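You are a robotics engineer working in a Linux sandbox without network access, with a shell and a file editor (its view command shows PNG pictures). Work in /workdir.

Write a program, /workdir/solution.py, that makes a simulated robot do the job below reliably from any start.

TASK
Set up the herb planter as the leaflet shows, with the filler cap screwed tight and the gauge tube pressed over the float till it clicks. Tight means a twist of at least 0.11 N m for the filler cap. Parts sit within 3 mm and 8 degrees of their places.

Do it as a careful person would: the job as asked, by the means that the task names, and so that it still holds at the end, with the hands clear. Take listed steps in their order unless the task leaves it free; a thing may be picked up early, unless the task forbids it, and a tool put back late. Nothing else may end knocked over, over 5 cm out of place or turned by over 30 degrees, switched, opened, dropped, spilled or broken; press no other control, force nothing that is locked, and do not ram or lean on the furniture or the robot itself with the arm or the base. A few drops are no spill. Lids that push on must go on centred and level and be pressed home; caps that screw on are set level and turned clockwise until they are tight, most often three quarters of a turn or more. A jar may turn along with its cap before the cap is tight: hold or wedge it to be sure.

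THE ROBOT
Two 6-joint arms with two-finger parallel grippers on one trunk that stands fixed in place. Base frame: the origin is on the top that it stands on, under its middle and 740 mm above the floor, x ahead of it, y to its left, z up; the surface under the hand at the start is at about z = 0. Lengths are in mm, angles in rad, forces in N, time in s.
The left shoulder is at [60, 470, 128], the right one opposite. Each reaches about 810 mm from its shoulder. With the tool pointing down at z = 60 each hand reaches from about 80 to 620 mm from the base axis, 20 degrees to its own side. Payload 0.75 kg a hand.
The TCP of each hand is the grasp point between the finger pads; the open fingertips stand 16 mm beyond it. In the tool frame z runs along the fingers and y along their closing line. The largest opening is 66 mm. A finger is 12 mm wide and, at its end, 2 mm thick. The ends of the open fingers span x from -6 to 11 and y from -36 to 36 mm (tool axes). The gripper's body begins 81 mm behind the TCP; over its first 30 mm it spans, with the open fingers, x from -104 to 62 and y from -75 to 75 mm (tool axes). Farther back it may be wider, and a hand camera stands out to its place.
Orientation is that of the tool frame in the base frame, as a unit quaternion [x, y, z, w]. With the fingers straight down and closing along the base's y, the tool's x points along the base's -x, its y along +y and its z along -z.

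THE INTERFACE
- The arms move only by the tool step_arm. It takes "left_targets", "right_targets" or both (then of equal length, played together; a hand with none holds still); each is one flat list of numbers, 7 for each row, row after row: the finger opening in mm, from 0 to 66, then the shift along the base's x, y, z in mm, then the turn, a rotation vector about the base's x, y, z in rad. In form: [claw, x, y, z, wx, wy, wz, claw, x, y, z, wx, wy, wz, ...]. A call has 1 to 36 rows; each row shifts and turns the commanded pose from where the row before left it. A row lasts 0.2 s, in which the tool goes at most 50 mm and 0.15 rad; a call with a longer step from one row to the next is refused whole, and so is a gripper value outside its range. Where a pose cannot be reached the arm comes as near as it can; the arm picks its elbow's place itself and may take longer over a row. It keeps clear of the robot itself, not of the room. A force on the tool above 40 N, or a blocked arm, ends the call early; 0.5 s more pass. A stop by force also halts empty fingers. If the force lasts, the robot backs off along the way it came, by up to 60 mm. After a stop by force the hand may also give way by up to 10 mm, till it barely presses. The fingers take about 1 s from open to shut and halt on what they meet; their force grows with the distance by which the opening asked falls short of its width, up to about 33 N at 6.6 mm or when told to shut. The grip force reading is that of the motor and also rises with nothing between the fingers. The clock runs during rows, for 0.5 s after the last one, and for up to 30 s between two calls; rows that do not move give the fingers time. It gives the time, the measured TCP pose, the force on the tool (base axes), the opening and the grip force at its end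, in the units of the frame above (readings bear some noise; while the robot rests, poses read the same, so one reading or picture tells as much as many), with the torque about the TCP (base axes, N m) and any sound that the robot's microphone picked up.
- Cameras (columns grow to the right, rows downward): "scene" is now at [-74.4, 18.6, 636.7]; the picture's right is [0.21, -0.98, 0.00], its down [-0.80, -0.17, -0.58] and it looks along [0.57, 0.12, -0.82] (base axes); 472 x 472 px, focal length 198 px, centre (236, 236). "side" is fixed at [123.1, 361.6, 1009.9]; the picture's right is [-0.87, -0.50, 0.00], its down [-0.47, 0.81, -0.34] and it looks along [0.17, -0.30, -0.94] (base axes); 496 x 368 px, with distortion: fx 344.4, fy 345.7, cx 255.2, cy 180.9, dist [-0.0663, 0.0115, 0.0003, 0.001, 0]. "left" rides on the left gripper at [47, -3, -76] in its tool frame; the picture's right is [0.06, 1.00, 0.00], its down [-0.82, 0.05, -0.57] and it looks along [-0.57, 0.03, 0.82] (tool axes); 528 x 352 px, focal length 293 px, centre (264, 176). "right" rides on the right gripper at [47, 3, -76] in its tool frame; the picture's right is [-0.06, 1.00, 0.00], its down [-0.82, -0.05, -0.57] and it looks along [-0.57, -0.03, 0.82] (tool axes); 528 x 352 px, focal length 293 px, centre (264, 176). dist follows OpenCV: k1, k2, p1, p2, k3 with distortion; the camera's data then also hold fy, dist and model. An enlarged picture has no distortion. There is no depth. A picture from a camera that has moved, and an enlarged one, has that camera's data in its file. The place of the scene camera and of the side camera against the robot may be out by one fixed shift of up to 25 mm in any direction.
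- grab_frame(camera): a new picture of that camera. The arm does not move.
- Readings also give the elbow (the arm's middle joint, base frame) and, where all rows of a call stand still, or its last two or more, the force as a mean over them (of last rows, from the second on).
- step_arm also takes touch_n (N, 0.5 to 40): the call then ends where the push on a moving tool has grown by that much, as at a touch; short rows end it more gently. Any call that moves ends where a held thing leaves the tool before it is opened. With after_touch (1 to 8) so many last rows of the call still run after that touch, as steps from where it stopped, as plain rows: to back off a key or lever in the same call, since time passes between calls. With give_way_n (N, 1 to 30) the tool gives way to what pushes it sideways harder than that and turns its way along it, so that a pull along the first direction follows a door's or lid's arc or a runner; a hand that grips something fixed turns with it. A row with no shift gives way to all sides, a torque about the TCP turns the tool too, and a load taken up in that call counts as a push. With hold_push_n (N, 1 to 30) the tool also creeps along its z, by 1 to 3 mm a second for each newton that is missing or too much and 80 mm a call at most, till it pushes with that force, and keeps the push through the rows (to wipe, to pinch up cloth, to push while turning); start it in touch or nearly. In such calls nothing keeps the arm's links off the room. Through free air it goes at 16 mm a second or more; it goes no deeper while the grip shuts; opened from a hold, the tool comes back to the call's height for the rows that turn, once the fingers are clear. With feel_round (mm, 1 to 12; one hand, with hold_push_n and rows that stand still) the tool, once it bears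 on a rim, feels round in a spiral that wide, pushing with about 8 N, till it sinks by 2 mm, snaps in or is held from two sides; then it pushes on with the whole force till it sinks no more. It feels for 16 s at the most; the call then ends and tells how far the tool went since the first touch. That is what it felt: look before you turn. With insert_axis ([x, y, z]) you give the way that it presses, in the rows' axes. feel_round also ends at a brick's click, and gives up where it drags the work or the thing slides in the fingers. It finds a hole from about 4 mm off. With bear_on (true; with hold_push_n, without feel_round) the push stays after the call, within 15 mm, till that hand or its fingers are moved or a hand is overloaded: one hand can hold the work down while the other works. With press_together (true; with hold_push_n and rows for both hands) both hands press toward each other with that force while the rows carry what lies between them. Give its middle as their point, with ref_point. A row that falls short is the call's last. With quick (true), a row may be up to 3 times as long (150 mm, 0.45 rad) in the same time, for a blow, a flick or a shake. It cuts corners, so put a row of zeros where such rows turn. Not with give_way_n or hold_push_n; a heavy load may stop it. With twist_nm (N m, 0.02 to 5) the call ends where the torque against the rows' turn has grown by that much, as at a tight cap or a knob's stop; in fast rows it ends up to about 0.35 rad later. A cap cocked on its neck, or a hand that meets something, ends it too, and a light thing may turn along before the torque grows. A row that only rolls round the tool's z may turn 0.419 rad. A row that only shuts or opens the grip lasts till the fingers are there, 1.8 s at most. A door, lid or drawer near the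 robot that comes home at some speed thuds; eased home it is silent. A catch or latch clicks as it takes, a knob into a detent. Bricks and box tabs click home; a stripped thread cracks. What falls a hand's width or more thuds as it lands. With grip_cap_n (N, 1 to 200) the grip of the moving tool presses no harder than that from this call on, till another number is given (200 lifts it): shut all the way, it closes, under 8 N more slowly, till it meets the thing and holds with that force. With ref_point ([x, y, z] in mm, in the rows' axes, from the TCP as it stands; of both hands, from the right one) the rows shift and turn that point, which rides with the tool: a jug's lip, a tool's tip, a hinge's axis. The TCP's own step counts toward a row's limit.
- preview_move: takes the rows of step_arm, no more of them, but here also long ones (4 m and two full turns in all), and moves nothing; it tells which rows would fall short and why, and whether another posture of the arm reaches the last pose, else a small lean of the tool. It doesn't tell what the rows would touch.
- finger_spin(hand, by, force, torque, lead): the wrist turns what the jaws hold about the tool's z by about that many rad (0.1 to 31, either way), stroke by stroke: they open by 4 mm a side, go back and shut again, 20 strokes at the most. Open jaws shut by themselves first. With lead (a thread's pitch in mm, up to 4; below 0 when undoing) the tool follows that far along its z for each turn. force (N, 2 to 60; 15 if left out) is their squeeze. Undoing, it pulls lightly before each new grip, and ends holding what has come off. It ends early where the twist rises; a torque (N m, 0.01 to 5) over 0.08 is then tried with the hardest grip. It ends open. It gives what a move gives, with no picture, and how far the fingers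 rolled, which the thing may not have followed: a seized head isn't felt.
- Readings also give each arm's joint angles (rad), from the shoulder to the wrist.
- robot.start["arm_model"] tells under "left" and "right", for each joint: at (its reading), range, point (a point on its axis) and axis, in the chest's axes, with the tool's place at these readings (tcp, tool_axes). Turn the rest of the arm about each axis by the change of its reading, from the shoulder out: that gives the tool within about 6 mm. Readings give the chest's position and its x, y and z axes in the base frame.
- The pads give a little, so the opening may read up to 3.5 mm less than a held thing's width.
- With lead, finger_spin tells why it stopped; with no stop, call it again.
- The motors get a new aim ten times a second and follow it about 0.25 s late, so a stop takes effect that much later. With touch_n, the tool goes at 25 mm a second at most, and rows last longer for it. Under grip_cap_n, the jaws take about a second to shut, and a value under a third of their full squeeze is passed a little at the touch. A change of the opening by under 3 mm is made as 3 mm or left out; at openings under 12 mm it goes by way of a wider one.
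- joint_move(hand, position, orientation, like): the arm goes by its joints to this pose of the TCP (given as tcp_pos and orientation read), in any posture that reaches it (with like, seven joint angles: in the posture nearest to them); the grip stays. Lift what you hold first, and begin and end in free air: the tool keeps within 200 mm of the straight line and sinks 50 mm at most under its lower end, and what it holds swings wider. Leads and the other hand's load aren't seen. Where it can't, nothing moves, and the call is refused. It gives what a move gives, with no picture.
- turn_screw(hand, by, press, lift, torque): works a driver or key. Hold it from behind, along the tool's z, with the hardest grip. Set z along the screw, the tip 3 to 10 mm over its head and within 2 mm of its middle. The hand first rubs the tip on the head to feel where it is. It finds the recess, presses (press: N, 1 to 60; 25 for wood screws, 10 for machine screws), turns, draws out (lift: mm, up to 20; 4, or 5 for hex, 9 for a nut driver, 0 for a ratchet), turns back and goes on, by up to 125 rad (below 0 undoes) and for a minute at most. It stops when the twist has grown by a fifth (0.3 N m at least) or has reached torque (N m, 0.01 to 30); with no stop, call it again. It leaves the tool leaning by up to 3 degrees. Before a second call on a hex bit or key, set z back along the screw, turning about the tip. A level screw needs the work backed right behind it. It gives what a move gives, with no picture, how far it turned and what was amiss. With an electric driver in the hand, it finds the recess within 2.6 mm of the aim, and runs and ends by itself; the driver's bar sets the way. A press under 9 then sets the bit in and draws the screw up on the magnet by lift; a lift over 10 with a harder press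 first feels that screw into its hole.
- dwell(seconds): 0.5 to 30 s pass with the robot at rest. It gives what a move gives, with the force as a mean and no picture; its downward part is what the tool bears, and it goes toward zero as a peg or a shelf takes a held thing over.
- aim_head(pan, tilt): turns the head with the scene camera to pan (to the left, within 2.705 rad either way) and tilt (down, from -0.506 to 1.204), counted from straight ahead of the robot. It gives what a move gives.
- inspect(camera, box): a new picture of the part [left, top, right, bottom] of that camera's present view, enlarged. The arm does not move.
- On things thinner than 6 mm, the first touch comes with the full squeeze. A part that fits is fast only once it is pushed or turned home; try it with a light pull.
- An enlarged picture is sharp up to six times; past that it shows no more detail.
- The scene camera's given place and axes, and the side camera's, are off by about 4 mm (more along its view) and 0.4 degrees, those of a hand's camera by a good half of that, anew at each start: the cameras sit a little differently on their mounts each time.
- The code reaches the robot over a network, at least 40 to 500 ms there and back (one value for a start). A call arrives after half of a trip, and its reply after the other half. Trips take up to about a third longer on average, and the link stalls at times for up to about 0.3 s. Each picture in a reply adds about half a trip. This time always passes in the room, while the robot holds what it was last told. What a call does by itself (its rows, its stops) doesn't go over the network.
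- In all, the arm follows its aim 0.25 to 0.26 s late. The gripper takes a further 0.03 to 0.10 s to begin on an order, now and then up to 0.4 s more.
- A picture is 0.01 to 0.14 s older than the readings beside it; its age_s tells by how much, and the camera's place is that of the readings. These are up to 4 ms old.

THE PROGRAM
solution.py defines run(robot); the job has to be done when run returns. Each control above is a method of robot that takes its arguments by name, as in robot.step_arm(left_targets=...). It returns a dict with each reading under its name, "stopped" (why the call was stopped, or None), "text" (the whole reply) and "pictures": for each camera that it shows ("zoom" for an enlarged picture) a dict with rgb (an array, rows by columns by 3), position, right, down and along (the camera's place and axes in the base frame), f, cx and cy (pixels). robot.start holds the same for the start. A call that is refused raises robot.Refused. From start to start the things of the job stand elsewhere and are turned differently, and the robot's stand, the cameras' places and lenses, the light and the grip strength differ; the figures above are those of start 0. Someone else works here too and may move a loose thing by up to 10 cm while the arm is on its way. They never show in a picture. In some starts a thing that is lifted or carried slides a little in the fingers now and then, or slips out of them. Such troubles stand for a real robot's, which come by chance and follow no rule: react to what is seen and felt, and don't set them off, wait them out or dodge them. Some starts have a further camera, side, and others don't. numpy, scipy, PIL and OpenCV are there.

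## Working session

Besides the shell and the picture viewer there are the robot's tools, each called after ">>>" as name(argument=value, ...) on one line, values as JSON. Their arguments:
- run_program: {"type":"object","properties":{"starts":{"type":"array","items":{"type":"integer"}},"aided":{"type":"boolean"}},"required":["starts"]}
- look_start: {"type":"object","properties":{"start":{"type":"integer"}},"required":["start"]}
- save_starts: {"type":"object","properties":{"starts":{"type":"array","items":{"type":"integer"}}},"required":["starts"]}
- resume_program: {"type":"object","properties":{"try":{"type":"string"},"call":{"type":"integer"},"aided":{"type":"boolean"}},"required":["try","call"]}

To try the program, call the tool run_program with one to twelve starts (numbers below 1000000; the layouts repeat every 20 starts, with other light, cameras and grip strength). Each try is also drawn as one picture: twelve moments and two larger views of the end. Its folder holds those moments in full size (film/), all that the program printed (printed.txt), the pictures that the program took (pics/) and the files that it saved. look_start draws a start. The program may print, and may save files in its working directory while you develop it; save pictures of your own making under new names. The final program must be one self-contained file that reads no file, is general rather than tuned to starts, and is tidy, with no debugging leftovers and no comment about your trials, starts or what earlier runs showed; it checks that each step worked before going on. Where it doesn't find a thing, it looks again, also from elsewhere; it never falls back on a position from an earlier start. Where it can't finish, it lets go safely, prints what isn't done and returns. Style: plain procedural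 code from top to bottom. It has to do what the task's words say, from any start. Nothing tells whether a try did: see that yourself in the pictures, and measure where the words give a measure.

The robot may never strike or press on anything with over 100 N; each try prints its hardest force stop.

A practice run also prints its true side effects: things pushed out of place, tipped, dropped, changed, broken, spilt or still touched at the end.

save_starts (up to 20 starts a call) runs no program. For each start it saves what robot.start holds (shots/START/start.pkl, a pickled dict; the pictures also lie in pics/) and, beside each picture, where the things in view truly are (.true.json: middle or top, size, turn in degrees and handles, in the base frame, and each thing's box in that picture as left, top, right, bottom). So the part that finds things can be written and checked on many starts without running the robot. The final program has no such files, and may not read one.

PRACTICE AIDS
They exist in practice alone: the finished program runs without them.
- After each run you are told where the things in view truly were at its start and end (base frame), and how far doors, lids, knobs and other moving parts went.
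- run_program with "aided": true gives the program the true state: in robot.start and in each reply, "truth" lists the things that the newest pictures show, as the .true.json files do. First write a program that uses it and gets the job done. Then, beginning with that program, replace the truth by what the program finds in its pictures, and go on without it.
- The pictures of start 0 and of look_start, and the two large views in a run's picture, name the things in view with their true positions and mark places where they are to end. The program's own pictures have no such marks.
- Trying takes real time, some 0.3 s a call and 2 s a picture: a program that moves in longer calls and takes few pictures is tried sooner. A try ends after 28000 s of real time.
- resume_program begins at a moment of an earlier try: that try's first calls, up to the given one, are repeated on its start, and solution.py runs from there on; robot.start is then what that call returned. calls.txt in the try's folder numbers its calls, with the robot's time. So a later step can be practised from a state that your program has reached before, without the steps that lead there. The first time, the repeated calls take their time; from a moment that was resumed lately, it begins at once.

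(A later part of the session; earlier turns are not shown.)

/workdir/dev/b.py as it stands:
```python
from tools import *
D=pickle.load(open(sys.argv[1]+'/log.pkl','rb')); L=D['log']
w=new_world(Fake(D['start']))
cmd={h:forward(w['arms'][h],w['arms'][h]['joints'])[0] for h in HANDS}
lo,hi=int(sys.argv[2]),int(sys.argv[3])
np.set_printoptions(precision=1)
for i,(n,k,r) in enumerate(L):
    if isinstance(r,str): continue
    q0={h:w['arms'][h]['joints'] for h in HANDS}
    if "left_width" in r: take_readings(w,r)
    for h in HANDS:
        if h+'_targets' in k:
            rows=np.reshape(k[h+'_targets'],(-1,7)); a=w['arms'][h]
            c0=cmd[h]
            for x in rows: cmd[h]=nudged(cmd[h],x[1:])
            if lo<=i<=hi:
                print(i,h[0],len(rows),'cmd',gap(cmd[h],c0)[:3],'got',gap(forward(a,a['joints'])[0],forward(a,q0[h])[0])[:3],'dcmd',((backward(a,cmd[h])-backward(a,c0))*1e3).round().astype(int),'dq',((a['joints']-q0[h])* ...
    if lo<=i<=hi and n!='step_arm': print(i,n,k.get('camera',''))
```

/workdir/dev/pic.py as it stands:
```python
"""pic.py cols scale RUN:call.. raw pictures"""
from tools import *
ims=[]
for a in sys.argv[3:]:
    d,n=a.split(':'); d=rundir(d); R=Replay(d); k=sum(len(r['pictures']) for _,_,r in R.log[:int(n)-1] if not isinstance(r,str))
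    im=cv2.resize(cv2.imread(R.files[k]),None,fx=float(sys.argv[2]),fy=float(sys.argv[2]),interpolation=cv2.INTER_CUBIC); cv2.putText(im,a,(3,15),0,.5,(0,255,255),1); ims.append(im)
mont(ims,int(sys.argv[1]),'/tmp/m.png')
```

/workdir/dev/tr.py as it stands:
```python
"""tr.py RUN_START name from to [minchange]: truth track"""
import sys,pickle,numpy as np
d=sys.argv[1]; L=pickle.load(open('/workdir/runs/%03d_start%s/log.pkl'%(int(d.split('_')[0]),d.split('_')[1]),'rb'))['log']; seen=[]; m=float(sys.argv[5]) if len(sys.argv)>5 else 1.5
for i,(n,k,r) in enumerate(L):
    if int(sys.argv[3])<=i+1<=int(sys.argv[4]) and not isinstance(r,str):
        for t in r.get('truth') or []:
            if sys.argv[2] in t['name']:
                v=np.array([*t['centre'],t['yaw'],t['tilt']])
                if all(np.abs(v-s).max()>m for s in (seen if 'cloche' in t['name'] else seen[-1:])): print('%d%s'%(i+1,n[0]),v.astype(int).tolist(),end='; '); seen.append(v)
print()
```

>>> run_program(starts=[102,104,106,108,109,112,113,114,116,117,119,120], aided=true)

```text
start 102: the program ran to its end; ended at 924 s after 753 calls; force stops 0; side effects: none; picture: runs/019_start102/film.png
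truly, at the start (base frame, mm): herb planter middle [363.0, 149.0, 35.0], turned 163.0 degrees; orange basil pot middle [364.0, 344.0, 35.0], turned -93.0 degrees; orange basil marker middle [284.0, 444.0, 45.0], turned -93.0 degrees; small cloche middle [467.0, -176.0, 37.0], turned -91.0 degrees; blue parsley pot middle [279.0, 349.0, 35.0], turned -93.0 degrees; blue parsley marker middle [454.0, 435.0, 45.0], turned -93.0 degrees; small cloche middle [382.0, -174.0, 37.0], turned -91.0 degrees; yellow chives pot middle [449.0, 340.0, 35.0], turned -93.0 degrees; yellow chives marker middle [369.0, 439.0, 45.0], turned -93.0 degrees; small cloche middle [297.0, -172.0, 37.0], turned -91.0 degrees; red-tipped float middle [380.0, -269.0, 35.0], turned -91.0 degrees; gauge tube middle [465.0, -271.0, 38.0], turned -91.0 degrees; filler cap middle [295.0, -267.0, 13.0], turned -91.0 degrees; grey parts tray middle [381.0, -214.0, 8.0], turned -91.0 degrees; planter leaflet middle [630.0, 100.0, 133.0], turned -90.0 degrees; grey parts tray middle [366.0, 384.0, 10.0], turned -93.0 degrees
truly, at the end (base frame, mm): herb planter middle [369.0, 157.0, 35.0], turned 159.0 degrees; orange basil pot middle [472.0, 134.0, 52.0], turned -108.0 degrees; orange basil marker middle [454.0, 85.0, 96.0], turned -21.0 degrees; small cloche middle [408.0, 159.0, 88.0], turned -2.0 degrees; blue parsley pot middle [407.0, 160.0, 52.0], turned -111.0 degrees; blue parsley marker middle [388.0, 111.0, 96.0], turned 159.0 degrees; small cloche middle [473.0, 134.0, 88.0], turned -22.0 degrees; yellow chives pot middle [343.0, 185.0, 52.0], turned -113.0 degrees; yellow chives marker middle [324.0, 135.0, 96.0], turned -21.0 degrees; small cloche middle [343.0, 186.0, 88.0],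 turned -25.0 degrees; red-tipped float middle [256.0, 170.0, 74.0], turned -29.0 degrees; gauge tube middle [256.0, 171.0, 89.0], turned -24.0 degrees; filler cap middle [276.0, 222.0, 65.0], turned 10.0 degrees; grey parts tray middle [381.0, -214.0, 8.0], turned -91.0 degrees; grey parts tray middle [366.0, 384.0, 10.0], turned -93.0 degrees

start 104: the program ran to its end; ended at 842 s after 684 calls; force stops 0; side effects: none; picture: runs/019_start104/film.png
truly, at the start (base frame, mm): herb planter middle [296.0, 159.0, 35.0], turned -162.0 degrees; orange basil pot middle [358.0, 359.0, 35.0], turned -88.0 degrees; orange basil marker middle [271.0, 451.0, 45.0], turned -88.0 degrees; small cloche middle [445.0, -150.0, 37.0], turned -90.0 degrees; blue parsley pot middle [273.0, 356.0, 35.0], turned -88.0 degrees; blue parsley marker middle [440.0, 457.0, 45.0], turned -88.0 degrees; small cloche middle [360.0, -150.0, 37.0], turned -90.0 degrees; yellow chives pot middle [443.0, 362.0, 35.0], turned -88.0 degrees; yellow chives marker middle [356.0, 454.0, 45.0], turned -88.0 degrees; small cloche middle [275.0, -150.0, 37.0], turned -90.0 degrees; red-tipped float middle [360.0, -245.0, 35.0], turned -90.0 degrees; gauge tube middle [445.0, -245.0, 38.0], turned -90.0 degrees; filler cap middle [275.0, -245.0, 13.0], turned -90.0 degrees; grey parts tray middle [360.0, -190.0, 8.0], turned -90.0 degrees; planter leaflet middle [616.0, 164.0, 133.0], turned -88.0 degrees; grey parts tray middle [357.0, 399.0, 10.0], turned -88.0 degrees
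truly, at the end (base frame, mm): herb planter middle [297.0, 160.0, 35.0], turned -162.0 degrees; orange basil pot middle [392.0, 208.0, 52.0], turned -80.0 degrees; orange basil marker middle [408.0, 156.0, 96.0], turned 18.0 degrees; small cloche middle [326.0, 187.0, 88.0], turned -26.0 degrees; blue parsley pot middle [326.0, 186.0, 52.0], turned -70.0 degrees; blue parsley marker middle [341.0, 135.0, 96.0], turned 18.0 degrees; small cloche middle [259.0, 165.0, 88.0], turned -32.0 degrees; yellow chives pot middle [259.0, 164.0, 52.0], turned -69.0 degrees; yellow chives marker middle [275.0, 112.0, 96.0], turned 18.0 degrees; small cloche middle [392.0, 208.0, 88.0], turned -25.0 degrees; red-tipped float middle [201.0, 99.0, 74.0], turned 4.0 degrees; gauge tube middle [201.0, 99.0, 89.0], turned 4.0 degrees; filler cap middle [184.0, 151.0, 65.0], turned -13.0 degrees; grey parts tray middle [359.0, -191.0, 8.0], turned -90.0 degrees; grey parts tray middle [356.0, 399.0, 10.0], turned -88.0 degrees

start 106: the program ran to its end; ended at 853 s after 679 calls; force stops 0; side effects: none; picture: runs/019_start106/film.png
truly, at the start (base frame, mm): herb planter middle [348.0, 116.0, 35.0], turned -86.0 degrees; orange basil pot middle [363.0, 376.0, 35.0], turned -95.0 degrees; orange basil marker middle [287.0, 478.0, 45.0], turned -95.0 degrees; small cloche middle [465.0, -197.0, 37.0], turned -95.0 degrees; blue parsley pot middle [278.0, 384.0, 35.0], turned -95.0 degrees; blue parsley marker middle [456.0, 462.0, 45.0], turned -95.0 degrees; small cloche middle [380.0, -188.0, 37.0], turned -95.0 degrees; yellow chives pot middle [447.0, 368.0, 35.0], turned -95.0 degrees; yellow chives marker middle [372.0, 470.0, 45.0], turned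 -95.0 degrees; small cloche middle [295.0, -180.0, 37.0], turned -95.0 degrees; red-tipped float middle [371.0, -283.0, 35.0], turned -95.0 degrees; gauge tube middle [456.0, -291.0, 38.0], turned -95.0 degrees; filler cap middle [286.0, -275.0, 13.0], turned -95.0 degrees; grey parts tray middle [376.0, -228.0, 8.0], turned -95.0 degrees; grey parts tray middle [366.0, 415.0, 10.0], turned -95.0 degrees
truly, at the end (base frame, mm): herb planter middle [346.0, 113.0, 35.0], turned -87.0 degrees; orange basil pot middle [323.0, 217.0, 52.0], turned -87.0 degrees; orange basil marker middle [377.0, 220.0, 96.0], turned 93.0 degrees; small cloche middle [333.0, 79.0, 88.0], turned -30.0 degrees; blue parsley pot middle [328.0, 147.0, 52.0], turned -91.0 degrees; blue parsley marker middle [380.0, 151.0, 96.0], turned 93.0 degrees; small cloche middle [328.0, 148.0, 88.0], turned -30.0 degrees; yellow chives pot middle [333.0, 78.0, 52.0], turned -165.0 degrees; yellow chives marker middle [385.0, 81.0, 96.0], turned 93.0 degrees; small cloche middle [323.0, 216.0, 88.0], turned -32.0 degrees; red-tipped float middle [381.0, 5.0, 74.0], turned -134.0 degrees; gauge tube middle [381.0, 5.0, 89.0], turned -102.0 degrees; filler cap middle [326.0, 2.0, 65.0], turned -73.0 degrees; grey parts tray middle [375.0, -228.0, 8.0], turned -96.0 degrees; grey parts tray middle [365.0, 415.0, 10.0], turned -95.0 degrees
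cloche 1: stopped in row 8 (right hand): the held thing left the tool; the commanded pose is now the measured one

start 108: the program ran to its end; ended at 1121 s after 631 calls; force stops 0; side effects: none; picture: runs/019_start108/film.png
truly, at the start (base frame, mm): herb planter middle [312.0, 92.0, 35.0], turned -83.0 degrees; orange basil pot middle [322.0, 329.0, 35.0], turned -87.0 degrees; orange basil marker middle [232.0, 420.0, 45.0], turned -87.0 degrees; small cloche middle [412.0, -182.0, 37.0], turned -89.0 degrees; blue parsley pot middle [237.0, 325.0, 35.0], turned -87.0 degrees; blue parsley marker middle [402.0, 428.0, 45.0], turned -87.0 degrees; small cloche middle [327.0, -183.0, 37.0], turned -89.0 degrees; yellow chives pot middle [407.0, 333.0, 35.0], turned -87.0 degrees; yellow chives marker middle [317.0, 424.0, 45.0], turned -87.0 degrees; small cloche middle [242.0, -184.0, 37.0], turned -89.0 degrees; red-tipped float middle [329.0, -278.0, 35.0], turned -89.0 degrees; gauge tube middle [414.0, -277.0, 38.0], turned -89.0 degrees; filler cap middle [244.0, -279.0, 13.0], turned -89.0 degrees; planter leaflet middle [582.0, 101.0, 133.0], turned -90.0 degrees; grey parts tray middle [328.0, -223.0, 8.0], turned -89.0 degrees; grey parts tray middle [320.0, 369.0, 10.0], turned -87.0 degrees
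truly, at the end (base frame, mm): herb planter middle [309.0, 92.0, 35.0], turned -84.0 degrees; orange basil pot middle [283.0, 195.0, 52.0], turned -82.0 degrees; orange basil marker middle [335.0, 199.0, 96.0], turned -84.0 degrees; small cloche middle [289.0, 124.0, 88.0], turned -26.0 degrees; blue parsley pot middle [289.0, 124.0, 52.0], turned -87.0 degrees; blue parsley marker middle [342.0, 130.0, 96.0], turned -84.0 degrees; small cloche middle [283.0, 195.0, 88.0], turned -33.0 degrees; yellow chives pot middle [296.0, 54.0, 52.0], turned -66.0 degrees; yellow chives marker middle [349.0, 61.0, 96.0], turned -84.0 degrees; small cloche middle [297.0, 54.0, 88.0], turned -122.0 degrees; red-tipped float middle [348.0, -15.0, 74.0], turned -33.0 degrees; gauge tube middle [349.0, -15.0, 89.0], turned -42.0 degrees; filler cap middle [294.0, -20.0, 65.0], turned -52.0 degrees; grey parts tray middle [327.0, -224.0, 8.0], turned -89.0 degrees; grey parts tray middle [318.0, 369.0, 10.0], turned -87.0 degrees

start 109: the program ran to its end; ended at 985 s after 649 calls; force stops 0; side effects: none; picture: runs/019_start109/film.png
truly, at the start (base frame, mm): herb planter middle [381.0, 84.0, 35.0], turned -92.0 degrees; orange basil pot middle [364.0, 366.0, 35.0], turned -92.0 degrees; orange basil marker middle [282.0, 464.0, 45.0], turned -92.0 degrees; small cloche middle [449.0, -160.0, 37.0], turned -92.0 degrees; blue parsley pot middle [279.0, 369.0, 35.0], turned -92.0 degrees; blue parsley marker middle [452.0, 459.0, 45.0], turned -92.0 degrees; small cloche middle [364.0, -158.0, 37.0], turned -92.0 degrees; yellow chives pot middle [449.0, 364.0, 35.0], turned -92.0 degrees; yellow chives marker middle [367.0, 461.0, 45.0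], turned -92.0 degrees; small cloche middle [279.0, -156.0, 37.0], turned -92.0 degrees; red-tipped float middle [361.0, -253.0, 35.0], turned -92.0 degrees; gauge tube middle [446.0, -255.0, 38.0], turned -92.0 degrees; filler cap middle [277.0, -251.0, 13.0], turned -92.0 degrees; grey parts tray middle [363.0, -198.0, 8.0], turned -92.0 degrees; planter leaflet middle [635.0, 19.0, 133.0], turned -89.0 degrees; grey parts tray middle [366.0, 406.0, 10.0], turned -92.0 degrees
truly, at the end (base frame, mm): herb planter middle [374.0, 84.0, 35.0], turned -95.0 degrees; orange basil pot middle [367.0, 190.0, 52.0], turned -98.0 degrees; orange basil marker middle [420.0, 185.0, 96.0], turned -95.0 degrees; small cloche middle [357.0, 50.0, 88.0], turned -107.0 degrees; blue parsley pot middle [362.0, 120.0, 52.0], turned -96.0 degrees; blue parsley marker middle [414.0, 116.0, 96.0], turned -95.0 degrees; small cloche middle [367.0, 191.0, 88.0], turned -30.0 degrees; yellow chives pot middle [356.0, 50.0, 52.0], turned -103.0 degrees; yellow chives marker middle [408.0, 46.0, 96.0], turned -95.0 degrees; small cloche middle [362.0, 120.0, 88.0], turned -68.0 degrees; red-tipped float middle [394.0, -28.0, 74.0], turned -75.0 degrees; gauge tube middle [394.0, -28.0, 89.0], turned -66.0 degrees; filler cap middle [339.0, -24.0, 65.0], turned -35.0 degrees; grey parts tray middle [365.0, 406.0, 10.0], turned -91.0 degrees; grey parts tray middle [363.0, -198.0, 8.0], turned -92.0 degrees
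cloche 2: it is not where it was

start 112: the program ran to its end; ended at 932 s after 655 calls; force stops 0; side effects: none; picture: runs/019_start112/film.png
truly, at the start (base frame, mm): herb planter middle [334.0, 60.0, 35.0], turned -79.0 degrees; orange basil pot middle [314.0, 312.0, 35.0], turned -84.0 degrees; orange basil marker middle [220.0, 398.0, 45.0], turned -84.0 degrees; small cloche middle [420.0, -227.0, 37.0], turned -92.0 degrees; blue parsley pot middle [229.0, 304.0, 35.0], turned -84.0 degrees; blue parsley marker middle [390.0, 415.0, 45.0], turned -84.0 degrees; small cloche middle [335.0, -225.0, 37.0], turned -92.0 degrees; yellow chives pot middle [399.0, 320.0, 35.0], turned -84.0 degrees; yellow chives marker middle [305.0, 407.0, 45.0], turned -84.0 degrees; small cloche middle [250.0, -222.0, 37.0], turned -92.0 degrees; red-tipped float middle [332.0, -320.0, 35.0], turned -92.0 degrees; gauge tube middle [417.0, -322.0, 38.0], turned -92.0 degrees; filler cap middle [247.0, -317.0, 13.0], turned -92.0 degrees; grey parts tray middle [310.0, 352.0, 10.0], turned -84.0 degrees; grey parts tray middle [334.0, -265.0, 8.0], turned -92.0 degrees
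truly, at the end (base frame, mm): herb planter middle [328.0, 58.0, 35.0], turned -82.0 degrees; orange basil pot middle [297.0, 160.0, 52.0], turned -82.0 degrees; orange basil marker middle [349.0, 167.0, 96.0], turned -82.0 degrees; small cloche middle [296.0, 160.0, 88.0], turned -20.0 degrees; blue parsley pot middle [306.0, 91.0, 52.0], turned -78.0 degrees; blue parsley marker middle [359.0, 98.0, 96.0], turned -82.0 degrees; small cloche middle [306.0, 91.0, 88.0], turned -38.0 degrees; yellow chives pot middle [316.0, 21.0, 52.0], turned -88.0 degrees; yellow chives marker middle [369.0, 29.0, 96.0], turned -82.0 degrees; small cloche middle [316.0, 21.0, 88.0], turned -35.0 degrees; red-tipped float middle [372.0, -47.0, 74.0], turned -63.0 degrees; gauge tube middle [372.0, -47.0, 89.0], turned -52.0 degrees; filler cap middle [318.0, -55.0, 65.0], turned -122.0 degrees; grey parts tray middle [334.0, -265.0, 8.0], turned -92.0 degrees; grey parts tray middle [309.0, 352.0, 10.0], turned -84.0 degrees

start 113: the program ran to its end; ended at 2408 s after 1434 calls; force stops 0; side effects: none; picture: runs/019_start113/film.png
truly, at the start (base frame, mm): herb planter middle [345.0, 120.0, 35.0], turned 10.0 degrees; orange basil pot middle [370.0, 335.0, 35.0], turned -92.0 degrees; orange basil marker middle [287.0, 432.0, 45.0], turned -92.0 degrees; small cloche middle [451.0, -217.0, 37.0], turned -84.0 degrees; blue parsley pot middle [285.0, 337.0, 35.0], turned -92.0 degrees; blue parsley marker middle [457.0, 428.0, 45.0], turned -92.0 degrees; small cloche middle [366.0, -225.0, 37.0], turned -84.0 degrees; yellow chives pot middle [455.0, 333.0, 35.0], turned -92.0 degrees; yellow chives marker middle [372.0, 430.0, 45.0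], turned -92.0 degrees; small cloche middle [281.0, -234.0, 37.0], turned -84.0 degrees; red-tipped float middle [375.0, -320.0, 35.0], turned -84.0 degrees; gauge tube middle [460.0, -311.0, 38.0], turned -84.0 degrees; filler cap middle [291.0, -328.0, 13.0], turned -84.0 degrees; grey parts tray middle [370.0, -265.0, 8.0], turned -84.0 degrees; planter leaflet middle [624.0, 89.0, 133.0], turned -90.0 degrees; grey parts tray middle [371.0, 375.0, 10.0], turned -92.0 degrees
truly, at the end (base frame, mm): herb planter middle [346.0, 122.0, 35.0], turned 11.0 degrees; orange basil pot middle [246.0, 86.0, 52.0], turned -106.0 degrees; orange basil marker middle [236.0, 138.0, 96.0], turned 11.0 degrees; small cloche middle [315.0, 100.0, 88.0], turned -28.0 degrees; blue parsley pot middle [314.0, 100.0, 52.0], turned -79.0 degrees; blue parsley marker middle [305.0, 152.0, 96.0], turned 11.0 degrees; small cloche middle [246.0, 85.0, 88.0], turned -87.0 degrees; yellow chives pot middle [383.0, 114.0, 52.0], turned -68.0 degrees; yellow chives marker middle [373.0, 165.0, 96.0], turned 11.0 degrees; small cloche middle [384.0, 114.0, 88.0], turned -25.0 degrees; red-tipped float middle [457.0, 160.0, 77.0], turned 38.0 degrees; gauge tube middle [345.0, 198.0, 11.0], turned -93.0 degrees; filler cap middle [459.0, 118.0, 65.0], turned -78.0 degrees; grey parts tray middle [370.0, -265.0, 8.0], turned -84.0 degrees; grey parts tray middle [370.0, 375.0, 10.0], turned -91.0 degrees
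cloche 1: it is not where it was
tube: it does not go down into its place
tube: it did not stay where it was set
tube: the tube is not to be seen
tube: it is not where it was
tube: the tube is not to be seen
tube: the tube is not to be seen
tube: the tube is not to be seen
tube: the tube is not to be seen
tube: the tube is not to be seen
the tube does not get into its place
Not done: tube

start 114: the program ran to its end; ended at 1275 s after 753 calls; force stops 0; side effects: none; picture: runs/019_start114/film.png
truly, at the start (base frame, mm): herb planter middle [322.0, 120.0, 35.0], turned -4.0 degrees; orange basil pot middle [367.0, 350.0, 35.0], turned -89.0 degrees; orange basil marker middle [281.0, 444.0, 45.0], turned -89.0 degrees; small cloche middle [448.0, -188.0, 37.0], turned -87.0 degrees; blue parsley pot middle [282.0, 349.0, 35.0], turned -89.0 degrees; blue parsley marker middle [451.0, 446.0, 45.0], turned -89.0 degrees; small cloche middle [363.0, -193.0, 37.0], turned -87.0 degrees; yellow chives pot middle [452.0, 351.0, 35.0], turned -89.0 degrees; yellow chives marker middle [366.0, 445.0, 45.0], turned -89.0 degrees; small cloche middle [278.0, -198.0, 37.0], turned -87.0 degrees; red-tipped float middle [369.0, -288.0, 35.0], turned -87.0 degrees; gauge tube middle [453.0, -283.0, 38.0], turned -87.0 degrees; filler cap middle [284.0, -293.0, 13.0], turned -87.0 degrees; grey parts tray middle [365.0, -233.0, 8.0], turned -87.0 degrees; planter leaflet middle [633.0, 117.0, 133.0], turned -90.0 degrees; grey parts tray middle [366.0, 390.0, 10.0], turned -89.0 degrees
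truly, at the end (base frame, mm): herb planter middle [324.0, 124.0, 35.0], turned -2.0 degrees; orange basil pot middle [219.0, 112.0, 52.0], turned -98.0 degrees; orange basil marker middle [221.0, 165.0, 96.0], turned -2.0 degrees; small cloche middle [288.0, 110.0, 88.0], turned -31.0 degrees; blue parsley pot middle [288.0, 110.0, 52.0], turned -87.0 degrees; blue parsley marker middle [291.0, 163.0, 96.0], turned -2.0 degrees; small cloche middle [219.0, 111.0, 88.0], turned -8.0 degrees; yellow chives pot middle [358.0, 108.0, 52.0], turned -90.0 degrees; yellow chives marker middle [360.0, 160.0, 96.0], turned -1.0 degrees; small cloche middle [358.0, 108.0, 88.0], turned -12.0 degrees; red-tipped float middle [435.0, 150.0, 74.0], turned 6.0 degrees; gauge tube middle [435.0, 149.0, 89.0], turned -6.0 degrees; filler cap middle [433.0, 94.0, 65.0], turned -10.0 degrees; grey parts tray middle [365.0, -233.0, 8.0], turned -87.0 degrees; grey parts tray middle [365.0, 390.0, 10.0], turned -89.0 degrees
cloche 3: it is not where it was

start 116: the program ran to its end; ended at 997 s after 707 calls; force stops 0; side effects: none; picture: runs/019_start116/film.png
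truly, at the start (base frame, mm): herb planter middle [370.0, 99.0, 35.0], turned -177.0 degrees; orange basil pot middle [356.0, 376.0, 35.0], turned -97.0 degrees; orange basil marker middle [283.0, 480.0, 45.0], turned -97.0 degrees; small cloche middle [466.0, -161.0, 37.0], turned -88.0 degrees; blue parsley pot middle [272.0, 386.0, 35.0], turned -97.0 degrees; blue parsley marker middle [452.0, 461.0, 45.0], turned -97.0 degrees; small cloche middle [381.0, -164.0, 37.0], turned -88.0 degrees; yellow chives pot middle [441.0, 366.0, 35.0], turned -97.0 degrees; yellow chives marker middle [367.0, 470.0, 45.0], turned -97.0 degrees; small cloche middle [296.0, -167.0, 37.0], turned -88.0 degrees; red-tipped float middle [384.0, -259.0, 35.0], turned -88.0 degrees; gauge tube middle [469.0, -256.0, 38.0], turned -88.0 degrees; filler cap middle [300.0, -261.0, 13.0], turned -88.0 degrees; grey parts tray middle [383.0, -204.0, 8.0], turned -88.0 degrees; planter leaflet middle [634.0, 135.0, 133.0], turned -91.0 degrees
truly, at the end (base frame, mm): herb planter middle [369.0, 105.0, 35.0], turned -179.0 degrees; orange basil pot middle [473.0, 123.0, 52.0], turned -85.0 degrees; orange basil marker middle [474.0, 68.0, 96.0], turned -179.0 degrees; small cloche middle [402.0, 122.0, 88.0], turned -28.0 degrees; blue parsley pot middle [403.0, 122.0, 52.0], turned -89.0 degrees; blue parsley marker middle [404.0, 68.0, 96.0], turned -179.0 degrees; small cloche middle [473.0, 123.0, 88.0], turned -28.0 degrees; yellow chives pot middle [333.0, 121.0, 52.0], turned -82.0 degrees; yellow chives marker middle [334.0, 68.0, 96.0], turned -179.0 degrees; small cloche middle [333.0, 122.0, 88.0], turned -37.0 degrees; red-tipped float middle [259.0, 74.0, 74.0],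 turned -92.0 degrees; gauge tube middle [259.0, 74.0, 89.0], turned -88.0 degrees; filler cap middle [258.0, 129.0, 65.0], turned 13.0 degrees; grey parts tray middle [360.0, 416.0, 10.0], turned -96.0 degrees; grey parts tray middle [380.0, -204.0, 8.0], turned -88.0 degrees
cloche 3: it is not where it was

start 117: the program ran to its end; ended at 1322 s after 747 calls; force stops 0; side effects: none; picture: runs/019_start117/film.png
truly, at the start (base frame, mm): herb planter middle [378.0, 80.0, 35.0], turned -102.0 degrees; orange basil pot middle [324.0, 371.0, 35.0], turned -87.0 degrees; orange basil marker middle [234.0, 460.0, 45.0], turned -87.0 degrees; small cloche middle [400.0, -157.0, 37.0], turned -89.0 degrees; blue parsley pot middle [239.0, 365.0, 35.0], turned -87.0 degrees; blue parsley marker middle [403.0, 470.0, 45.0], turned -87.0 degrees; small cloche middle [315.0, -159.0, 37.0], turned -89.0 degrees; yellow chives pot middle [409.0, 376.0, 35.0], turned -87.0 degrees; yellow chives marker middle [318.0, 465.0, 45.0], turned -87.0 degrees; small cloche middle [230.0, -161.0, 37.0], turned -89.0 degrees; red-tipped float middle [317.0, -254.0, 35.0], turned -89.0 degrees; gauge tube middle [402.0, -252.0, 38.0], turned -89.0 degrees; filler cap middle [232.0, -256.0, 13.0], turned -89.0 degrees; grey parts tray middle [316.0, -199.0, 8.0], turned -89.0 degrees; grey parts tray middle [322.0, 410.0, 10.0], turned -87.0 degrees
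truly, at the end (base frame, mm): herb planter middle [366.0, 82.0, 35.0], turned -106.0 degrees; orange basil pot middle [381.0, 187.0, 52.0], turned -88.0 degrees; orange basil marker middle [430.0, 172.0, 96.0], turned -106.0 degrees; small cloche middle [360.0, 122.0, 88.0], turned -33.0 degrees; blue parsley pot middle [360.0, 121.0, 52.0], turned -103.0 degrees; blue parsley marker middle [412.0, 105.0, 96.0], turned -106.0 degrees; small cloche middle [340.0, 53.0, 88.0], turned -35.0 degrees; yellow chives pot middle [340.0, 54.0, 52.0], turned -95.0 degrees; yellow chives marker middle [392.0, 38.0, 96.0], turned -106.0 degrees; small cloche middle [381.0, 186.0, 88.0], turned -46.0 degrees; red-tipped float middle [363.0, -32.0, 74.0], turned -74.0 degrees; gauge tube middle [363.0, -32.0, 89.0], turned -46.0 degrees; filler cap middle [310.0, -16.0, 65.0], turned -51.0 degrees; grey parts tray middle [320.0, 410.0, 10.0], turned -86.0 degrees; grey parts tray middle [316.0, -199.0, 8.0], turned -89.0 degrees

start 119: the program ran to its end; ended at 1212 s after 791 calls; force stops 0; side effects: none; picture: runs/019_start119/film.png
truly, at the start (base frame, mm): herb planter middle [426.0, 95.0, 35.0], turned 80.0 degrees; orange basil pot middle [363.0, 372.0, 35.0], turned -95.0 degrees; orange basil marker middle [286.0, 473.0, 45.0], turned -95.0 degrees; small cloche middle [451.0, -156.0, 37.0], turned -91.0 degrees; blue parsley pot middle [278.0, 379.0, 35.0], turned -95.0 degrees; blue parsley marker middle [455.0, 459.0, 45.0], turned -95.0 degrees; small cloche middle [366.0, -154.0, 37.0], turned -91.0 degrees; yellow chives pot middle [447.0, 365.0, 35.0], turned -95.0 degrees; yellow chives marker middle [371.0, 466.0,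 45.0], turned -95.0 degrees; small cloche middle [281.0, -153.0, 37.0], turned -91.0 degrees; red-tipped float middle [365.0, -249.0, 35.0], turned -91.0 degrees; gauge tube middle [450.0, -251.0, 38.0], turned -91.0 degrees; filler cap middle [280.0, -248.0, 13.0], turned -91.0 degrees; grey parts tray middle [366.0, -194.0, 8.0], turned -91.0 degrees; grey parts tray middle [366.0, 412.0, 10.0], turned -95.0 degrees
truly, at the end (base frame, mm): herb planter middle [422.0, 98.0, 35.0], turned 82.0 degrees; orange basil pot middle [423.0, -8.0, 52.0], turned -177.0 degrees; orange basil marker middle [371.0, -1.0, 96.0], turned 82.0 degrees; small cloche middle [422.0, -9.0, 88.0], turned -21.0 degrees; blue parsley pot middle [433.0, 61.0, 52.0], turned -96.0 degrees; blue parsley marker middle [380.0, 69.0, 96.0], turned 82.0 degrees; small cloche middle [432.0, 61.0, 88.0], turned -14.0 degrees; yellow chives pot middle [443.0, 131.0, 52.0], turned -97.0 degrees; yellow chives marker middle [390.0, 137.0, 96.0], turned 82.0 degrees; small cloche middle [443.0, 131.0, 88.0], turned -34.0 degrees; red-tipped float middle [409.0, 211.0, 74.0], turned -32.0 degrees; gauge tube middle [409.0, 211.0, 89.0], turned -22.0 degrees; filler cap middle [464.0, 203.0, 65.0], turned 25.0 degrees; grey parts tray middle [366.0, 412.0, 10.0], turned -95.0 degrees; grey parts tray middle [365.0, -194.0, 8.0], turned -91.0 degrees

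start 120: the program ran to its end; ended at 957 s after 759 calls; force stops 0; side effects: none; picture: runs/019_start120/film.png
truly, at the start (base frame, mm): herb planter middle [397.0, 97.0, 35.0], turned 109.0 degrees; orange basil pot middle [358.0, 384.0, 35.0], turned -90.0 degrees; orange basil marker middle [272.0, 478.0, 45.0], turned -90.0 degrees; small cloche middle [464.0, -182.0, 37.0], turned -98.0 degrees; blue parsley pot middle [273.0, 383.0, 35.0], turned -90.0 degrees; blue parsley marker middle [442.0, 480.0, 45.0], turned -90.0 degrees; small cloche middle [380.0, -169.0, 37.0], turned -98.0 degrees; yellow chives pot middle [443.0, 385.0, 35.0], turned -90.0 degrees; yellow chives marker middle [357.0, 479.0, 45.0], turned -90.0 degrees; small cloche middle [296.0, -157.0, 37.0], turned -98.0 degrees; red-tipped float middle [366.0, -263.0, 35.0], turned -98.0 degrees; gauge tube middle [450.0, -276.0, 38.0], turned -98.0 degrees; filler cap middle [282.0, -251.0, 13.0], turned -98.0 degrees; grey parts tray middle [374.0, -209.0, 8.0], turned -98.0 degrees; grey parts tray middle [358.0, 424.0, 10.0], turned -90.0 degrees
truly, at the end (base frame, mm): herb planter middle [397.0, 98.0, 35.0], turned 109.0 degrees; orange basil pot middle [446.0, 4.0, 52.0], turned 165.0 degrees; orange basil marker middle [396.0, -14.0, 96.0], turned 109.0 degrees; small cloche middle [446.0, 4.0, 88.0], turned -73.0 degrees; blue parsley pot middle [424.0, 70.0, 52.0], turned -74.0 degrees; blue parsley marker middle [373.0, 52.0, 96.0], turned 109.0 degrees; small cloche middle [424.0, 70.0, 88.0], turned -18.0 degrees; yellow chives pot middle [401.0, 136.0, 52.0], turned -73.0 degrees; yellow chives marker middle [351.0, 118.0, 96.0],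 turned 110.0 degrees; small cloche middle [401.0, 136.0, 88.0], turned -97.0 degrees; red-tipped float middle [333.0, 192.0, 74.0], turned 24.0 degrees; gauge tube middle [334.0, 192.0, 89.0], turned -7.0 degrees; filler cap middle [386.0, 210.0, 65.0], turned 15.0 degrees; grey parts tray middle [357.0, 424.0, 10.0], turned -90.0 degrees; grey parts tray middle [374.0, -209.0, 8.0], turned -98.0 degrees
cloche 3: it is not where it was
```

```bash
cd /workdir; cp -r dev/src dev/src_v16; cat > dev/st.py <<'E'
"""st.py RUN: per try, placements that needed more than one descent or a feel"""
import sys,glob,re,collections
for d in sorted(glob.glob('/workdir/runs/%03d_*'%int(sys.argv[1]))):
    P=collections.Counter(); F=collections.Counter(); cur=None; ho=0; big=0
    for l in open(d+'/trace.txt'):
        m=re.match(r'\d+ ## place \w+ (.*) (\w+)',l)
        if m: cur=m[1].replace(' marker','M').replace(' pot','P').replace('cloche ','cl'); P[cur]+=m[2]=='planter'; ho+=m[2]!='planter'
        if '!! feel' in l: F[cur]+=1
        big+=len(re.findall(r' s(?:[6-9]\d|\d{3,})\b',l))
    print(d.split('start')[1],'table',ho,'surprises',big,' '.join('%s:%d/%d'%(k,P[k],F[k]) for k in P if P[k]>1 or F[k]))
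E
python3 dev/st.py 19; python3 dev/st.py 18; awk '/## place .* float planter/{p=1} /does not go down/{p=0} p' runs/019_start113/trace.txt | grep -v " s: pl" | cut -c1-130 | head -75
```

```text
102 table 6 surprises 0 cl2:1/1
104 table 4 surprises 0 cap:1/1 tube:1/1
106 table 3 surprises 1 cap:1/1 orangeM:1/1 float:1/1 tube:1/1
108 table 2 surprises 0 cap:1/1 cl3:1/1
109 table 2 surprises 1 cl3:1/1
112 table 2 surprises 0 cap:2/2 tube:1/1
113 table 6 surprises 17 cap:1/1 cl2:1/1 cl3:1/1 tube:14/7
114 table 5 surprises 0 cap:1/1 cl1:1/1
116 table 4 surprises 2 orangeM:1/1 blueM:1/1 tube:1/1
117 table 2 surprises 6 cap:1/1 orangeM:1/1 blueM:1/1 yellowM:3/2 cl1:1/1 cl3:1/1 tube:1/1
119 table 5 surprises 27 blueP:1/1 orangeM:1/1 cl1:1/1 cl2:2/0 cl3:1/1 tube:1/1
120 table 5 surprises 7 orangeM:1/1 tube:2/2
100 table 5 surprises 0 cap:1/1 orangeM:1/1 cl1:1/1 cl2:1/1 tube:1/1
101 table 3 surprises 0 cap:1/1 float:2/1 tube:2/2
103 table 2 surprises 1 cap:1/1 yellowM:1/1 tube:2/1
105 table 6 surprises 9 cap:2/0 blueM:5/0 tube:1/1
107 table 5 surprises 3 blueM:1/1 tube:3/3
108 table 0 surprises 2 cap:2/1
110 table 3 surprises 1 blueM:1/1 float:1/1 tube:1/1
111 table 1 surprises 0 cl3:1/1
112 table 0 surprises 13 
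113 table 5 surprises 4 cl1:2/1
115 table 6 surprises 4 tube:4/2
118 table 1 surprises 5 orangeM:2/1 blueM:1/1 yellowM:1/1 tube:1/1
598 ## place left float planter
605 r: pl 0.84 s2 0.7 |
606 r: pl 0.87 s10 0.2 | float 0.86 s20 2.5 z82.0 l0.9 at(0.6 -1.7) err(-3 5 1) t1 |
607 l: pl 0.85 s11 1.3 | float 0.80 s4 0.2 z82.0 l0.7 at(0.5 -1.7) err(-3 5 1) t1 |
611 l: pl 0.76 s5 0.5 | float 0.77 s1 0.1 z70.5 l0.5 at(-0.5 -0.3) err(-3 5 -0) t1 |
614 r: pl 0.84 s2 0.3 |
615 r: pl 0.94 s6 0.1 | float 0.79 s4 1.2 z43.8 l0.4 at(0.8 0.3) err(-2 5 -1) t1 |
616 l: pl 0.79 s1 0.5 | float 0.54 s1 0.0 z43.9 l0.6 at(0.9 0.4) err(-2 5 -1) t1 |
616 == float left IN beside 1.0 above -0.1 lean 0.6
616 == float left IN beside 1.0 above -0.1 lean 0.6
616 ## release left float planter
622 l: pl 0.85 s2 0.4 | float 0.78 s0 0.7 z44.1 l0.2 at(0.5 0.4) err(-3 5 -0) t0 |
623 r: pl 0.94 s5 0.1 | float 0.89 s1 0.5 z43.7 l0.6 at(0.4 0.7) err(-3 5 -1) t0 |
624 == float planter IN beside 0.7 above -0.3 lean 0.5
624 ## grasp right tube
629 r: tube 0.65 s3 0.7 z5.0 l0.4 err(5 5 0) t0 |
631 r: tube 0.79 s2 0.4 z5.0 l0.4 err(5 5 -0) t0 |
633 r: tube 0.80 s2 0.3 z4.9 l0.5 err(5 5 -0) t0 |
636 r: tube 0.75 s5 1.4 z33.0 l0.9 err(5 5 -1) t1 |
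636 ## place right tube None
640 s: NO tube  0.0 |
641 l: tube 0.79 s1 1.0 z15.1 l0.4 err(0 2 0) t1 |
642 r: tube 0.77 s1 0.3 z15.0 l0.6 err(0 2 -0) t1 |
644 r: tube 0.70 s2 0.3 z4.2 l0.1 err(0 2 0) t0 |
646 l: tube 0.92 s3 0.7 z0.2 l0.2 err(-0 2 0) t0 |
647 r: tube 0.74 s3 0.4 z0.1 l0.1 err(-0 2 0) t0 |
647 == tube right IN beside 0.1 above 0.1 lean 0.1
647 ## release right tube None
652 r: tube 0.74 s2 1.0 z-0.2 l0.3 err(1 2 -0) t0 |
652 ## grasp left tube
657 l: tube 0.79 s5 2.4 z-0.3 l0.3 err(0 1 -0) t0 |
659 l: tube 0.81 s3 0.6 z-0.5 l0.3 err(0 0 -0) t0 |
661 l: tube 0.79 s3 0.4 z-0.5 l0.2 err(0 -0 -1) t0 |
664 l: tube 0.82 s5 1.6 z23.6 l1.2 err(1 -0 -2) t1 |
664 ## place left tube planter
671 r: pl 0.84 s2 0.6 |
672 r: pl 0.79 s8 0.1 | tube 0.76 s23 3.1 z121.1 l0.6 at(-0.6 -0.8) err(-3 5 1) t1 |
673 l: pl 0.79 s15 1.0 | tube 0.61 s3 0.2 z121.0 l0.7 at(-0.4 -0.9) err(-3 5 1) t1 |
675 l: pl 0.75 s3 0.4 | tube 0.60 s1 0.3 z108.0 l0.4 at(1.3 -0.0) err(-2 5 0) t0 |
677 l: pl 0.68 s3 0.4 | tube 0.56 s1 0.2 z82.5 l0.2 at(-0.2 0.8) err(-3 4 1) t1 |
679 r: pl 0.85 s0 0.2 |
680 r: pl 0.86 s4 0.2 | tube 0.61 s67/0.71 s8 8.1 z63.0 l6.8 at(2.3 2.4) err(-1 5 -0) t5 |
681 l: pl 0.65 s5 1.2 | tube 0.67 s4 3.2 z60.8 l5.9 at(1.5 -0.3) err(-1 3 -2) t5 |
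681 == tube left OUT beside 1.5 above 3.8 lean 5.9
683 !! feel  
686 r: pl 0.81 s11 3.8 |
687 r: pl 0.90 s7 0.1 | tube 0.73 s2 4.8 z58.6 l9.8 at(1.1 2.1) err(-3 6 0) t9 |
688 l: pl 0.72 s3 1.0 | tube 0.61 s7 0.6 z58.9 l9.3 at(0.8 1.0) err(-3 5 0) t9 |
688 == tube left OUT beside 1.3 above 2.0 lean 9.3
691 l: tube 0.62 s7 0.3 z79.2 l10.2 at(3.8 3.7) err(-3 5 1) t10 |
691 ## place left tube planter
698 r: pl 0.84 s4 0.1 |
699 r: pl 0.69 s1 0.1 | tube 0.71 s5 1.3 z118.8 l0.4 at(-1.0 0.8) err(-2 5 1) t1 |
700 l: pl 0.80 s1 0.2 | tube 0.68 s10 0.3 z118.9 l0.4 at(-1.0 0.4) err(-2 5 1) t1 |
702 l: pl 0.79 s1 0.2 | tube 0.68 s5 0.8 z108.6 l0.8 at(0.2 -1.3) err(-2 6 1) t1 |
704 l: pl 0.82 s13 0.7 | tube 0.69 s2 0.2 z81.6 l0.3 at(0.9 -0.3) err(-2 5 -0) t1 |
706 r: pl 0.76 s3 0.1 |
707 r: pl 0.65 s10 0.3 | NO tube 0.38 s-1 0.0 |
708 l: pl 0.78 s3 0.9 | tube 0.72 s66/0.74 s3 4.7 z70.7 l4.1 at(2.9 -3.1) err(-1 4 -2) t5 |
708 == tube left OUT beside 4.2 above 13.7 lean 4.1
708 == tube left OUT beside 4.2 above 13.7 lean 4.1
711 l: tube 0.75 s2 0.2 z99.5 l4.5 at(2.0 -2.1) err(-2 4 -2) t6 |
711 ## place left tube planter
718 r: pl 0.83 s7 0.1 |
719 r: NO pl 0.51 s-1 0.0 | tube 0.83 s6 2.5 z120.1 l0.7 at(-2.9 1.4) err(-2 5 0) t1 |
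720 l: pl 0.77 s2 0.7 | tube 0.67 s4 0.2 z120.2 l0.7 at(-3.0 1.1) err(-2 5 0) t1 |
722 l: pl 0.79 s1 0.3 | tube 0.71 s4 0.8 z108.6 l0.4 at(0.7 -1.0) err(-2 6 1) t1 |
724 l: pl 0.70 s2 0.5 | tube 0.68 s2 0.3 z83.3 l0.3 at(0.7 -0.7) err(-2 5 0) t1 |
726 r: pl 0.78 s1 0.2 |
727 r: pl 0.64 s11 0.4 | tube 0.77 s58/0.77 s4 7.0 z70.3 l3.4 at(5.3 1.8) err(-1 9 -1) t4 |
728 l: pl 0.70 s1 0.6 | tube 0.68 s2 4.5 z70.3 l3.4 at(3.5 -2.6) err(-2 4 -1) t4 |
728 == tube left OUT beside 4.4 above 13.3 lean 3.4
728 == tube left OUT beside 4.4 above 13.3 lean 3.4
731 l: tube 0.71 s1 0.2 z98.6 l3.5 at(4.4 -2.2) err(-1 5 -1) t4 |
731 ## place left tube planter
```

```bash
cd /workdir; python3 dev/pic.py 3 0.9 19_113:680 19_113:687 19_113:699 19_113:704 19_113:707 19_113:708; python3 dev/tr.py 19_113 "float" 660 760 | head -30; grep -E "==|>>|!!" runs/019_start113/trace.txt | awk '$1>730' | uniq | cut -c1-90 | head -40
```

```text
660s [448, 173, 74, 38, 0]; 683s [449, 172, 74, 39, 5]; 690s [450, 173, 85, 39, 10]; 692s [456, 160, 77, 38, 50]; 705s [457, 158, 72, 37, 63]; 707i [457, 158, 72, 37, 65]; 709s [458, 158, 72, 38, 67]; 710s [458, 158, 74, 39, 64]; 725s [459, 158, 70, 40, 74]; 730s [460, 159, 73, 41, 71]; 745s [460, 159, 70, 41, 75]; 750s [460, 159, 72, 41, 71]; 
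748 == tube left OUT beside 4.9 above 14.0 lean 3.1
768 == tube left OUT beside 4.6 above 13.7 lean 2.3
792 == tube left OUT beside 4.6 above 14.1 lean 2.4
817 == tube left OUT beside 3.5 above 15.7 lean 0.5
819 !! feel  
824 == tube left OUT beside 6.3 above 16.7 lean 7.7
846 == tube left OUT beside 3.9 above 16.2 lean 3.0
848 !! feel  
853 == tube left OUT beside 1.9 above 16.3 lean 5.7
856 >> tube: it does not go down into its place
856 == tube left OUT beside 12.3 above 39.3 lean 3.5
867 == tube left IN beside 0.9 above 1.7 lean 0.3
909 == tube left OUT beside 1.3 above 14.7 lean 1.5
911 !! feel  
916 == tube left OUT beside 3.7 above 14.2 lean 5.8
937 == tube left OUT beside 2.7 above 14.9 lean 0.7
939 !! feel  
944 == tube left OUT beside 4.3 above 15.7 lean 3.8
964 == tube left OUT beside 3.4 above 14.4 lean 0.9
966 !! feel  
971 == tube left OUT beside 3.4 above 15.0 lean 1.0
991 == tube left OUT beside 3.7 above 14.2 lean 0.7
993 !! feel  
998 == tube left OUT beside 15.4 above 14.2 lean 0.5
1018 == tube left OUT beside 6.9 above 11.7 lean 3.0
1042 == tube left IN beside 0.8 above 2.4 lean 0.8
1122 >> tube: it did not stay where it was set
1170 >> tube: the tube is not to be seen
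1206 >> tube: it is not where it was
1254 >> tube: the tube is not to be seen
1299 >> tube: the tube is not to be seen
1344 >> tube: the tube is not to be seen
1389 >> tube: the tube is not to be seen
1434 >> tube: the tube is not to be seen
1434 >> the tube does not get into its place
1434 >> Not done: tube
```

View /tmp/m.png

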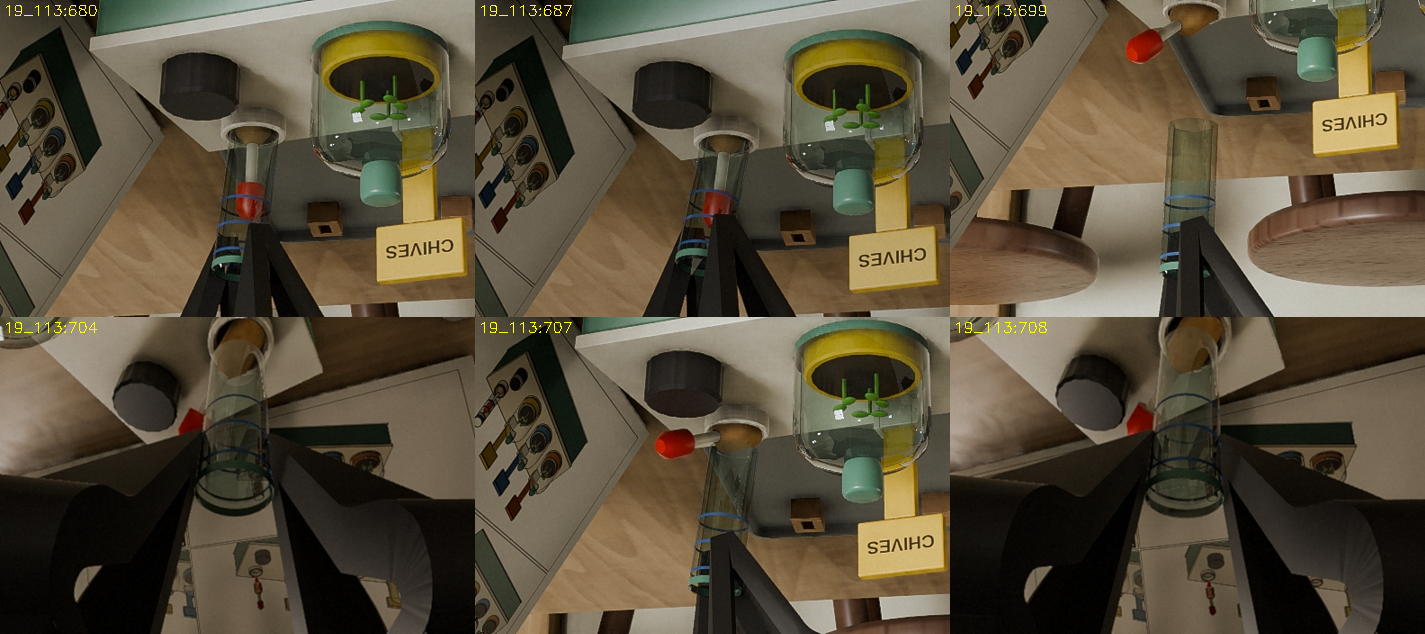

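```bash
cd /workdir; python3 dev/b.py runs/019_start113 673 692 | cut -c1-200; for s in 119 117 120 112; do echo; echo $s; grep -E "==.*OUT|>>|!! feel" runs/019_start$s/trace.txt | uniq | cut -c1-100; done
```

```text
673 l 5 cmd [  0.9   0.4 -12.1] got [  1.9   1.2 -12.6] dcmd [  2   6  30  -2 -24   2] dq [  6  13  21  -4 -23  -2] lag [   15    84  -256   -28   188 -1437] F [0 0 2] 
674 inspect left
675 l 6 cmd [ -1.1  -1.4 -25.4] got [ -1.2  -0.  -25.3] dcmd [ -4  -2  87   0 -80   6] dq [ -2  14  62   0 -66   7] lag [   13    69  -231   -27   174 -1438] F [0 0 0] 
676 inspect left
677 l 10 cmd [  0.4  -0.1 -26.7] got [  2.9  -3.8 -19.9] dcmd [  0   3  84  -1 -89   6] dq [ -3  14  49   0 -85   3] lag [   16    58  -196   -28   170 -1435] F [ 3 -2 11] 
678 inspect right
679 inspect right
680 inspect left
681 l 3 cmd [ 3.9 -3.  14.1] got [-0.   0.1  0.2] dcmd [ -1  -8 -31   3   7  -1] dq [ 0 -2  2  2 -2  0] lag [   15    52  -229   -28   179 -1436] F [-1  0  2] 
682 l 2 cmd [0. 0. 0.] got [ 2.9 -2.3 -7.1] dcmd [0 0 0 0 0 0] dq [  1  10  10  -4 -33   4] lag [   14    42  -239   -23   212 -1440] F [-5  4  5] 
683 inspect scene
684 inspect scene
685 inspect right
686 inspect right
687 inspect left
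688 l 3 cmd [0. 0. 0.] got [ 0. -0.  0.] dcmd [0 0 0 0 0 0] dq [0 0 0 0 0 0] lag [   14    42  -239   -23   212 -1440] F [-5  3  5] 
689 l 7 cmd [-0.2  0.5 37.5] got [ 3.1  2.4 19.3] dcmd [   0   -9 -108    3  104   -9] dq [  7   3 -73   4  90  -2] lag [    7    29  -274   -25   226 -1447] F [ 0  0 -1] 
690 inspect left
691 l 6 cmd [-0.9  0.6 68.4] got [ 0.1 -0.3 79.6] dcmd [   0   98 -399   -1  322  -23] dq [   0  -11 -249    2  257  -12] lag [    7   139  -425   -28   291 -1458] F [-1  2 -1] 
692 l 7 cmd [-13.6   4.5   7.9] got [-10.4   3.4   1.9] dcmd [ -51 -262  426  108 -369 -464] dq [ -56 -169  276  125 -284 -510] lag [   12    45  -274   -45   205 -1412] F [ 4 -3  1] 

119
217 == blue pot left OUT beside 0.5 above 4.1 lean 0.8
219 !! feel  stopped in row 2 (left hand): it sank and bears again, or is held from
296 == orange marker left OUT beside 2.9 above 13.3 lean 1.9
298 !! feel  stopped in row 2 (left hand): it sank and bears again, or is held from
411 == cloche 1 right OUT beside 0.6 above 9.3 lean 0.4
413 !! feel  
484 == cloche 2 left OUT beside 9.0 above 3.8 lean 0.3
580 == cloche 3 left OUT beside 1.6 above 11.4 lean 0.5
582 !! feel  stopped in row 2 (left hand): it sank and bears again, or is held from
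723 == tube left OUT beside 0.3 above 5.6 lean 1.4
725 !! feel  stopped in row 2 (left hand): it sank and bears again, or is held from

117
65 == cap right OUT beside 1.9 above 4.2 lean 0.6
67 !! feel  
283 == orange marker left OUT beside 1.1 above 13.8 lean 0.8
285 !! feel  stopped in row 2 (left hand): it sank and bears again, or is held from
326 == blue marker left OUT beside 1.2 above 13.1 lean 0.6
328 !! feel  stopped in row 2 (left hand): it sank and bears again, or is held from
367 == yellow marker left OUT beside 2.8 above 14.2 lean 1.1
369 !! feel  
374 == yellow marker left OUT beside 9.0 above 14.7 lean 0.8
393 == yellow marker left OUT beside 2.1 above 14.3 lean 1.1
395 !! feel  stopped in row 2 (left hand): it sank and bears again, or is held from
400 == yellow marker left OUT beside 21.7 above 0.4 lean 5.0
484 == cloche 1 left OUT beside 2.2 above 11.0 lean 1.2
486 !! feel  stopped in row 2 (left hand): it sank and bears again, or is held from
601 == cloche 3 right OUT beside 0.6 above 9.3 lean 0.2
603 !! feel  
679 == tube right OUT beside 2.2 above 6.0 lean 1.7
681 !! feel  stopped in row 2 (right hand): it sank and bears again, or is held fro

120
273 == orange marker left OUT beside 2.4 above 13.3 lean 0.3
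275 !! feel  stopped in row 2 (left hand): it sank and bears again, or is held from
495 >> cloche 3: it is not where it was
668 == tube left OUT beside 0.7 above 4.7 lean 3.1
670 !! feel  
675 == tube left OUT beside 0.7 above 5.5 lean 3.0
695 == tube left OUT beside 0.3 above 5.4 lean 3.4
697 !! feel  

112
62 == cap right OUT beside 0.7 above 3.7 lean 0.6
64 !! feel  
69 == cap right OUT beside 9.5 above 3.9 lean 0.3
87 == cap right OUT beside 0.9 above 3.8 lean 0.5
89 !! feel  stopped in row 2 (right hand): it sank and bears again, or is held fro
595 == tube right OUT beside 0.8 above 5.0 lean 4.5
597 !! feel  
```

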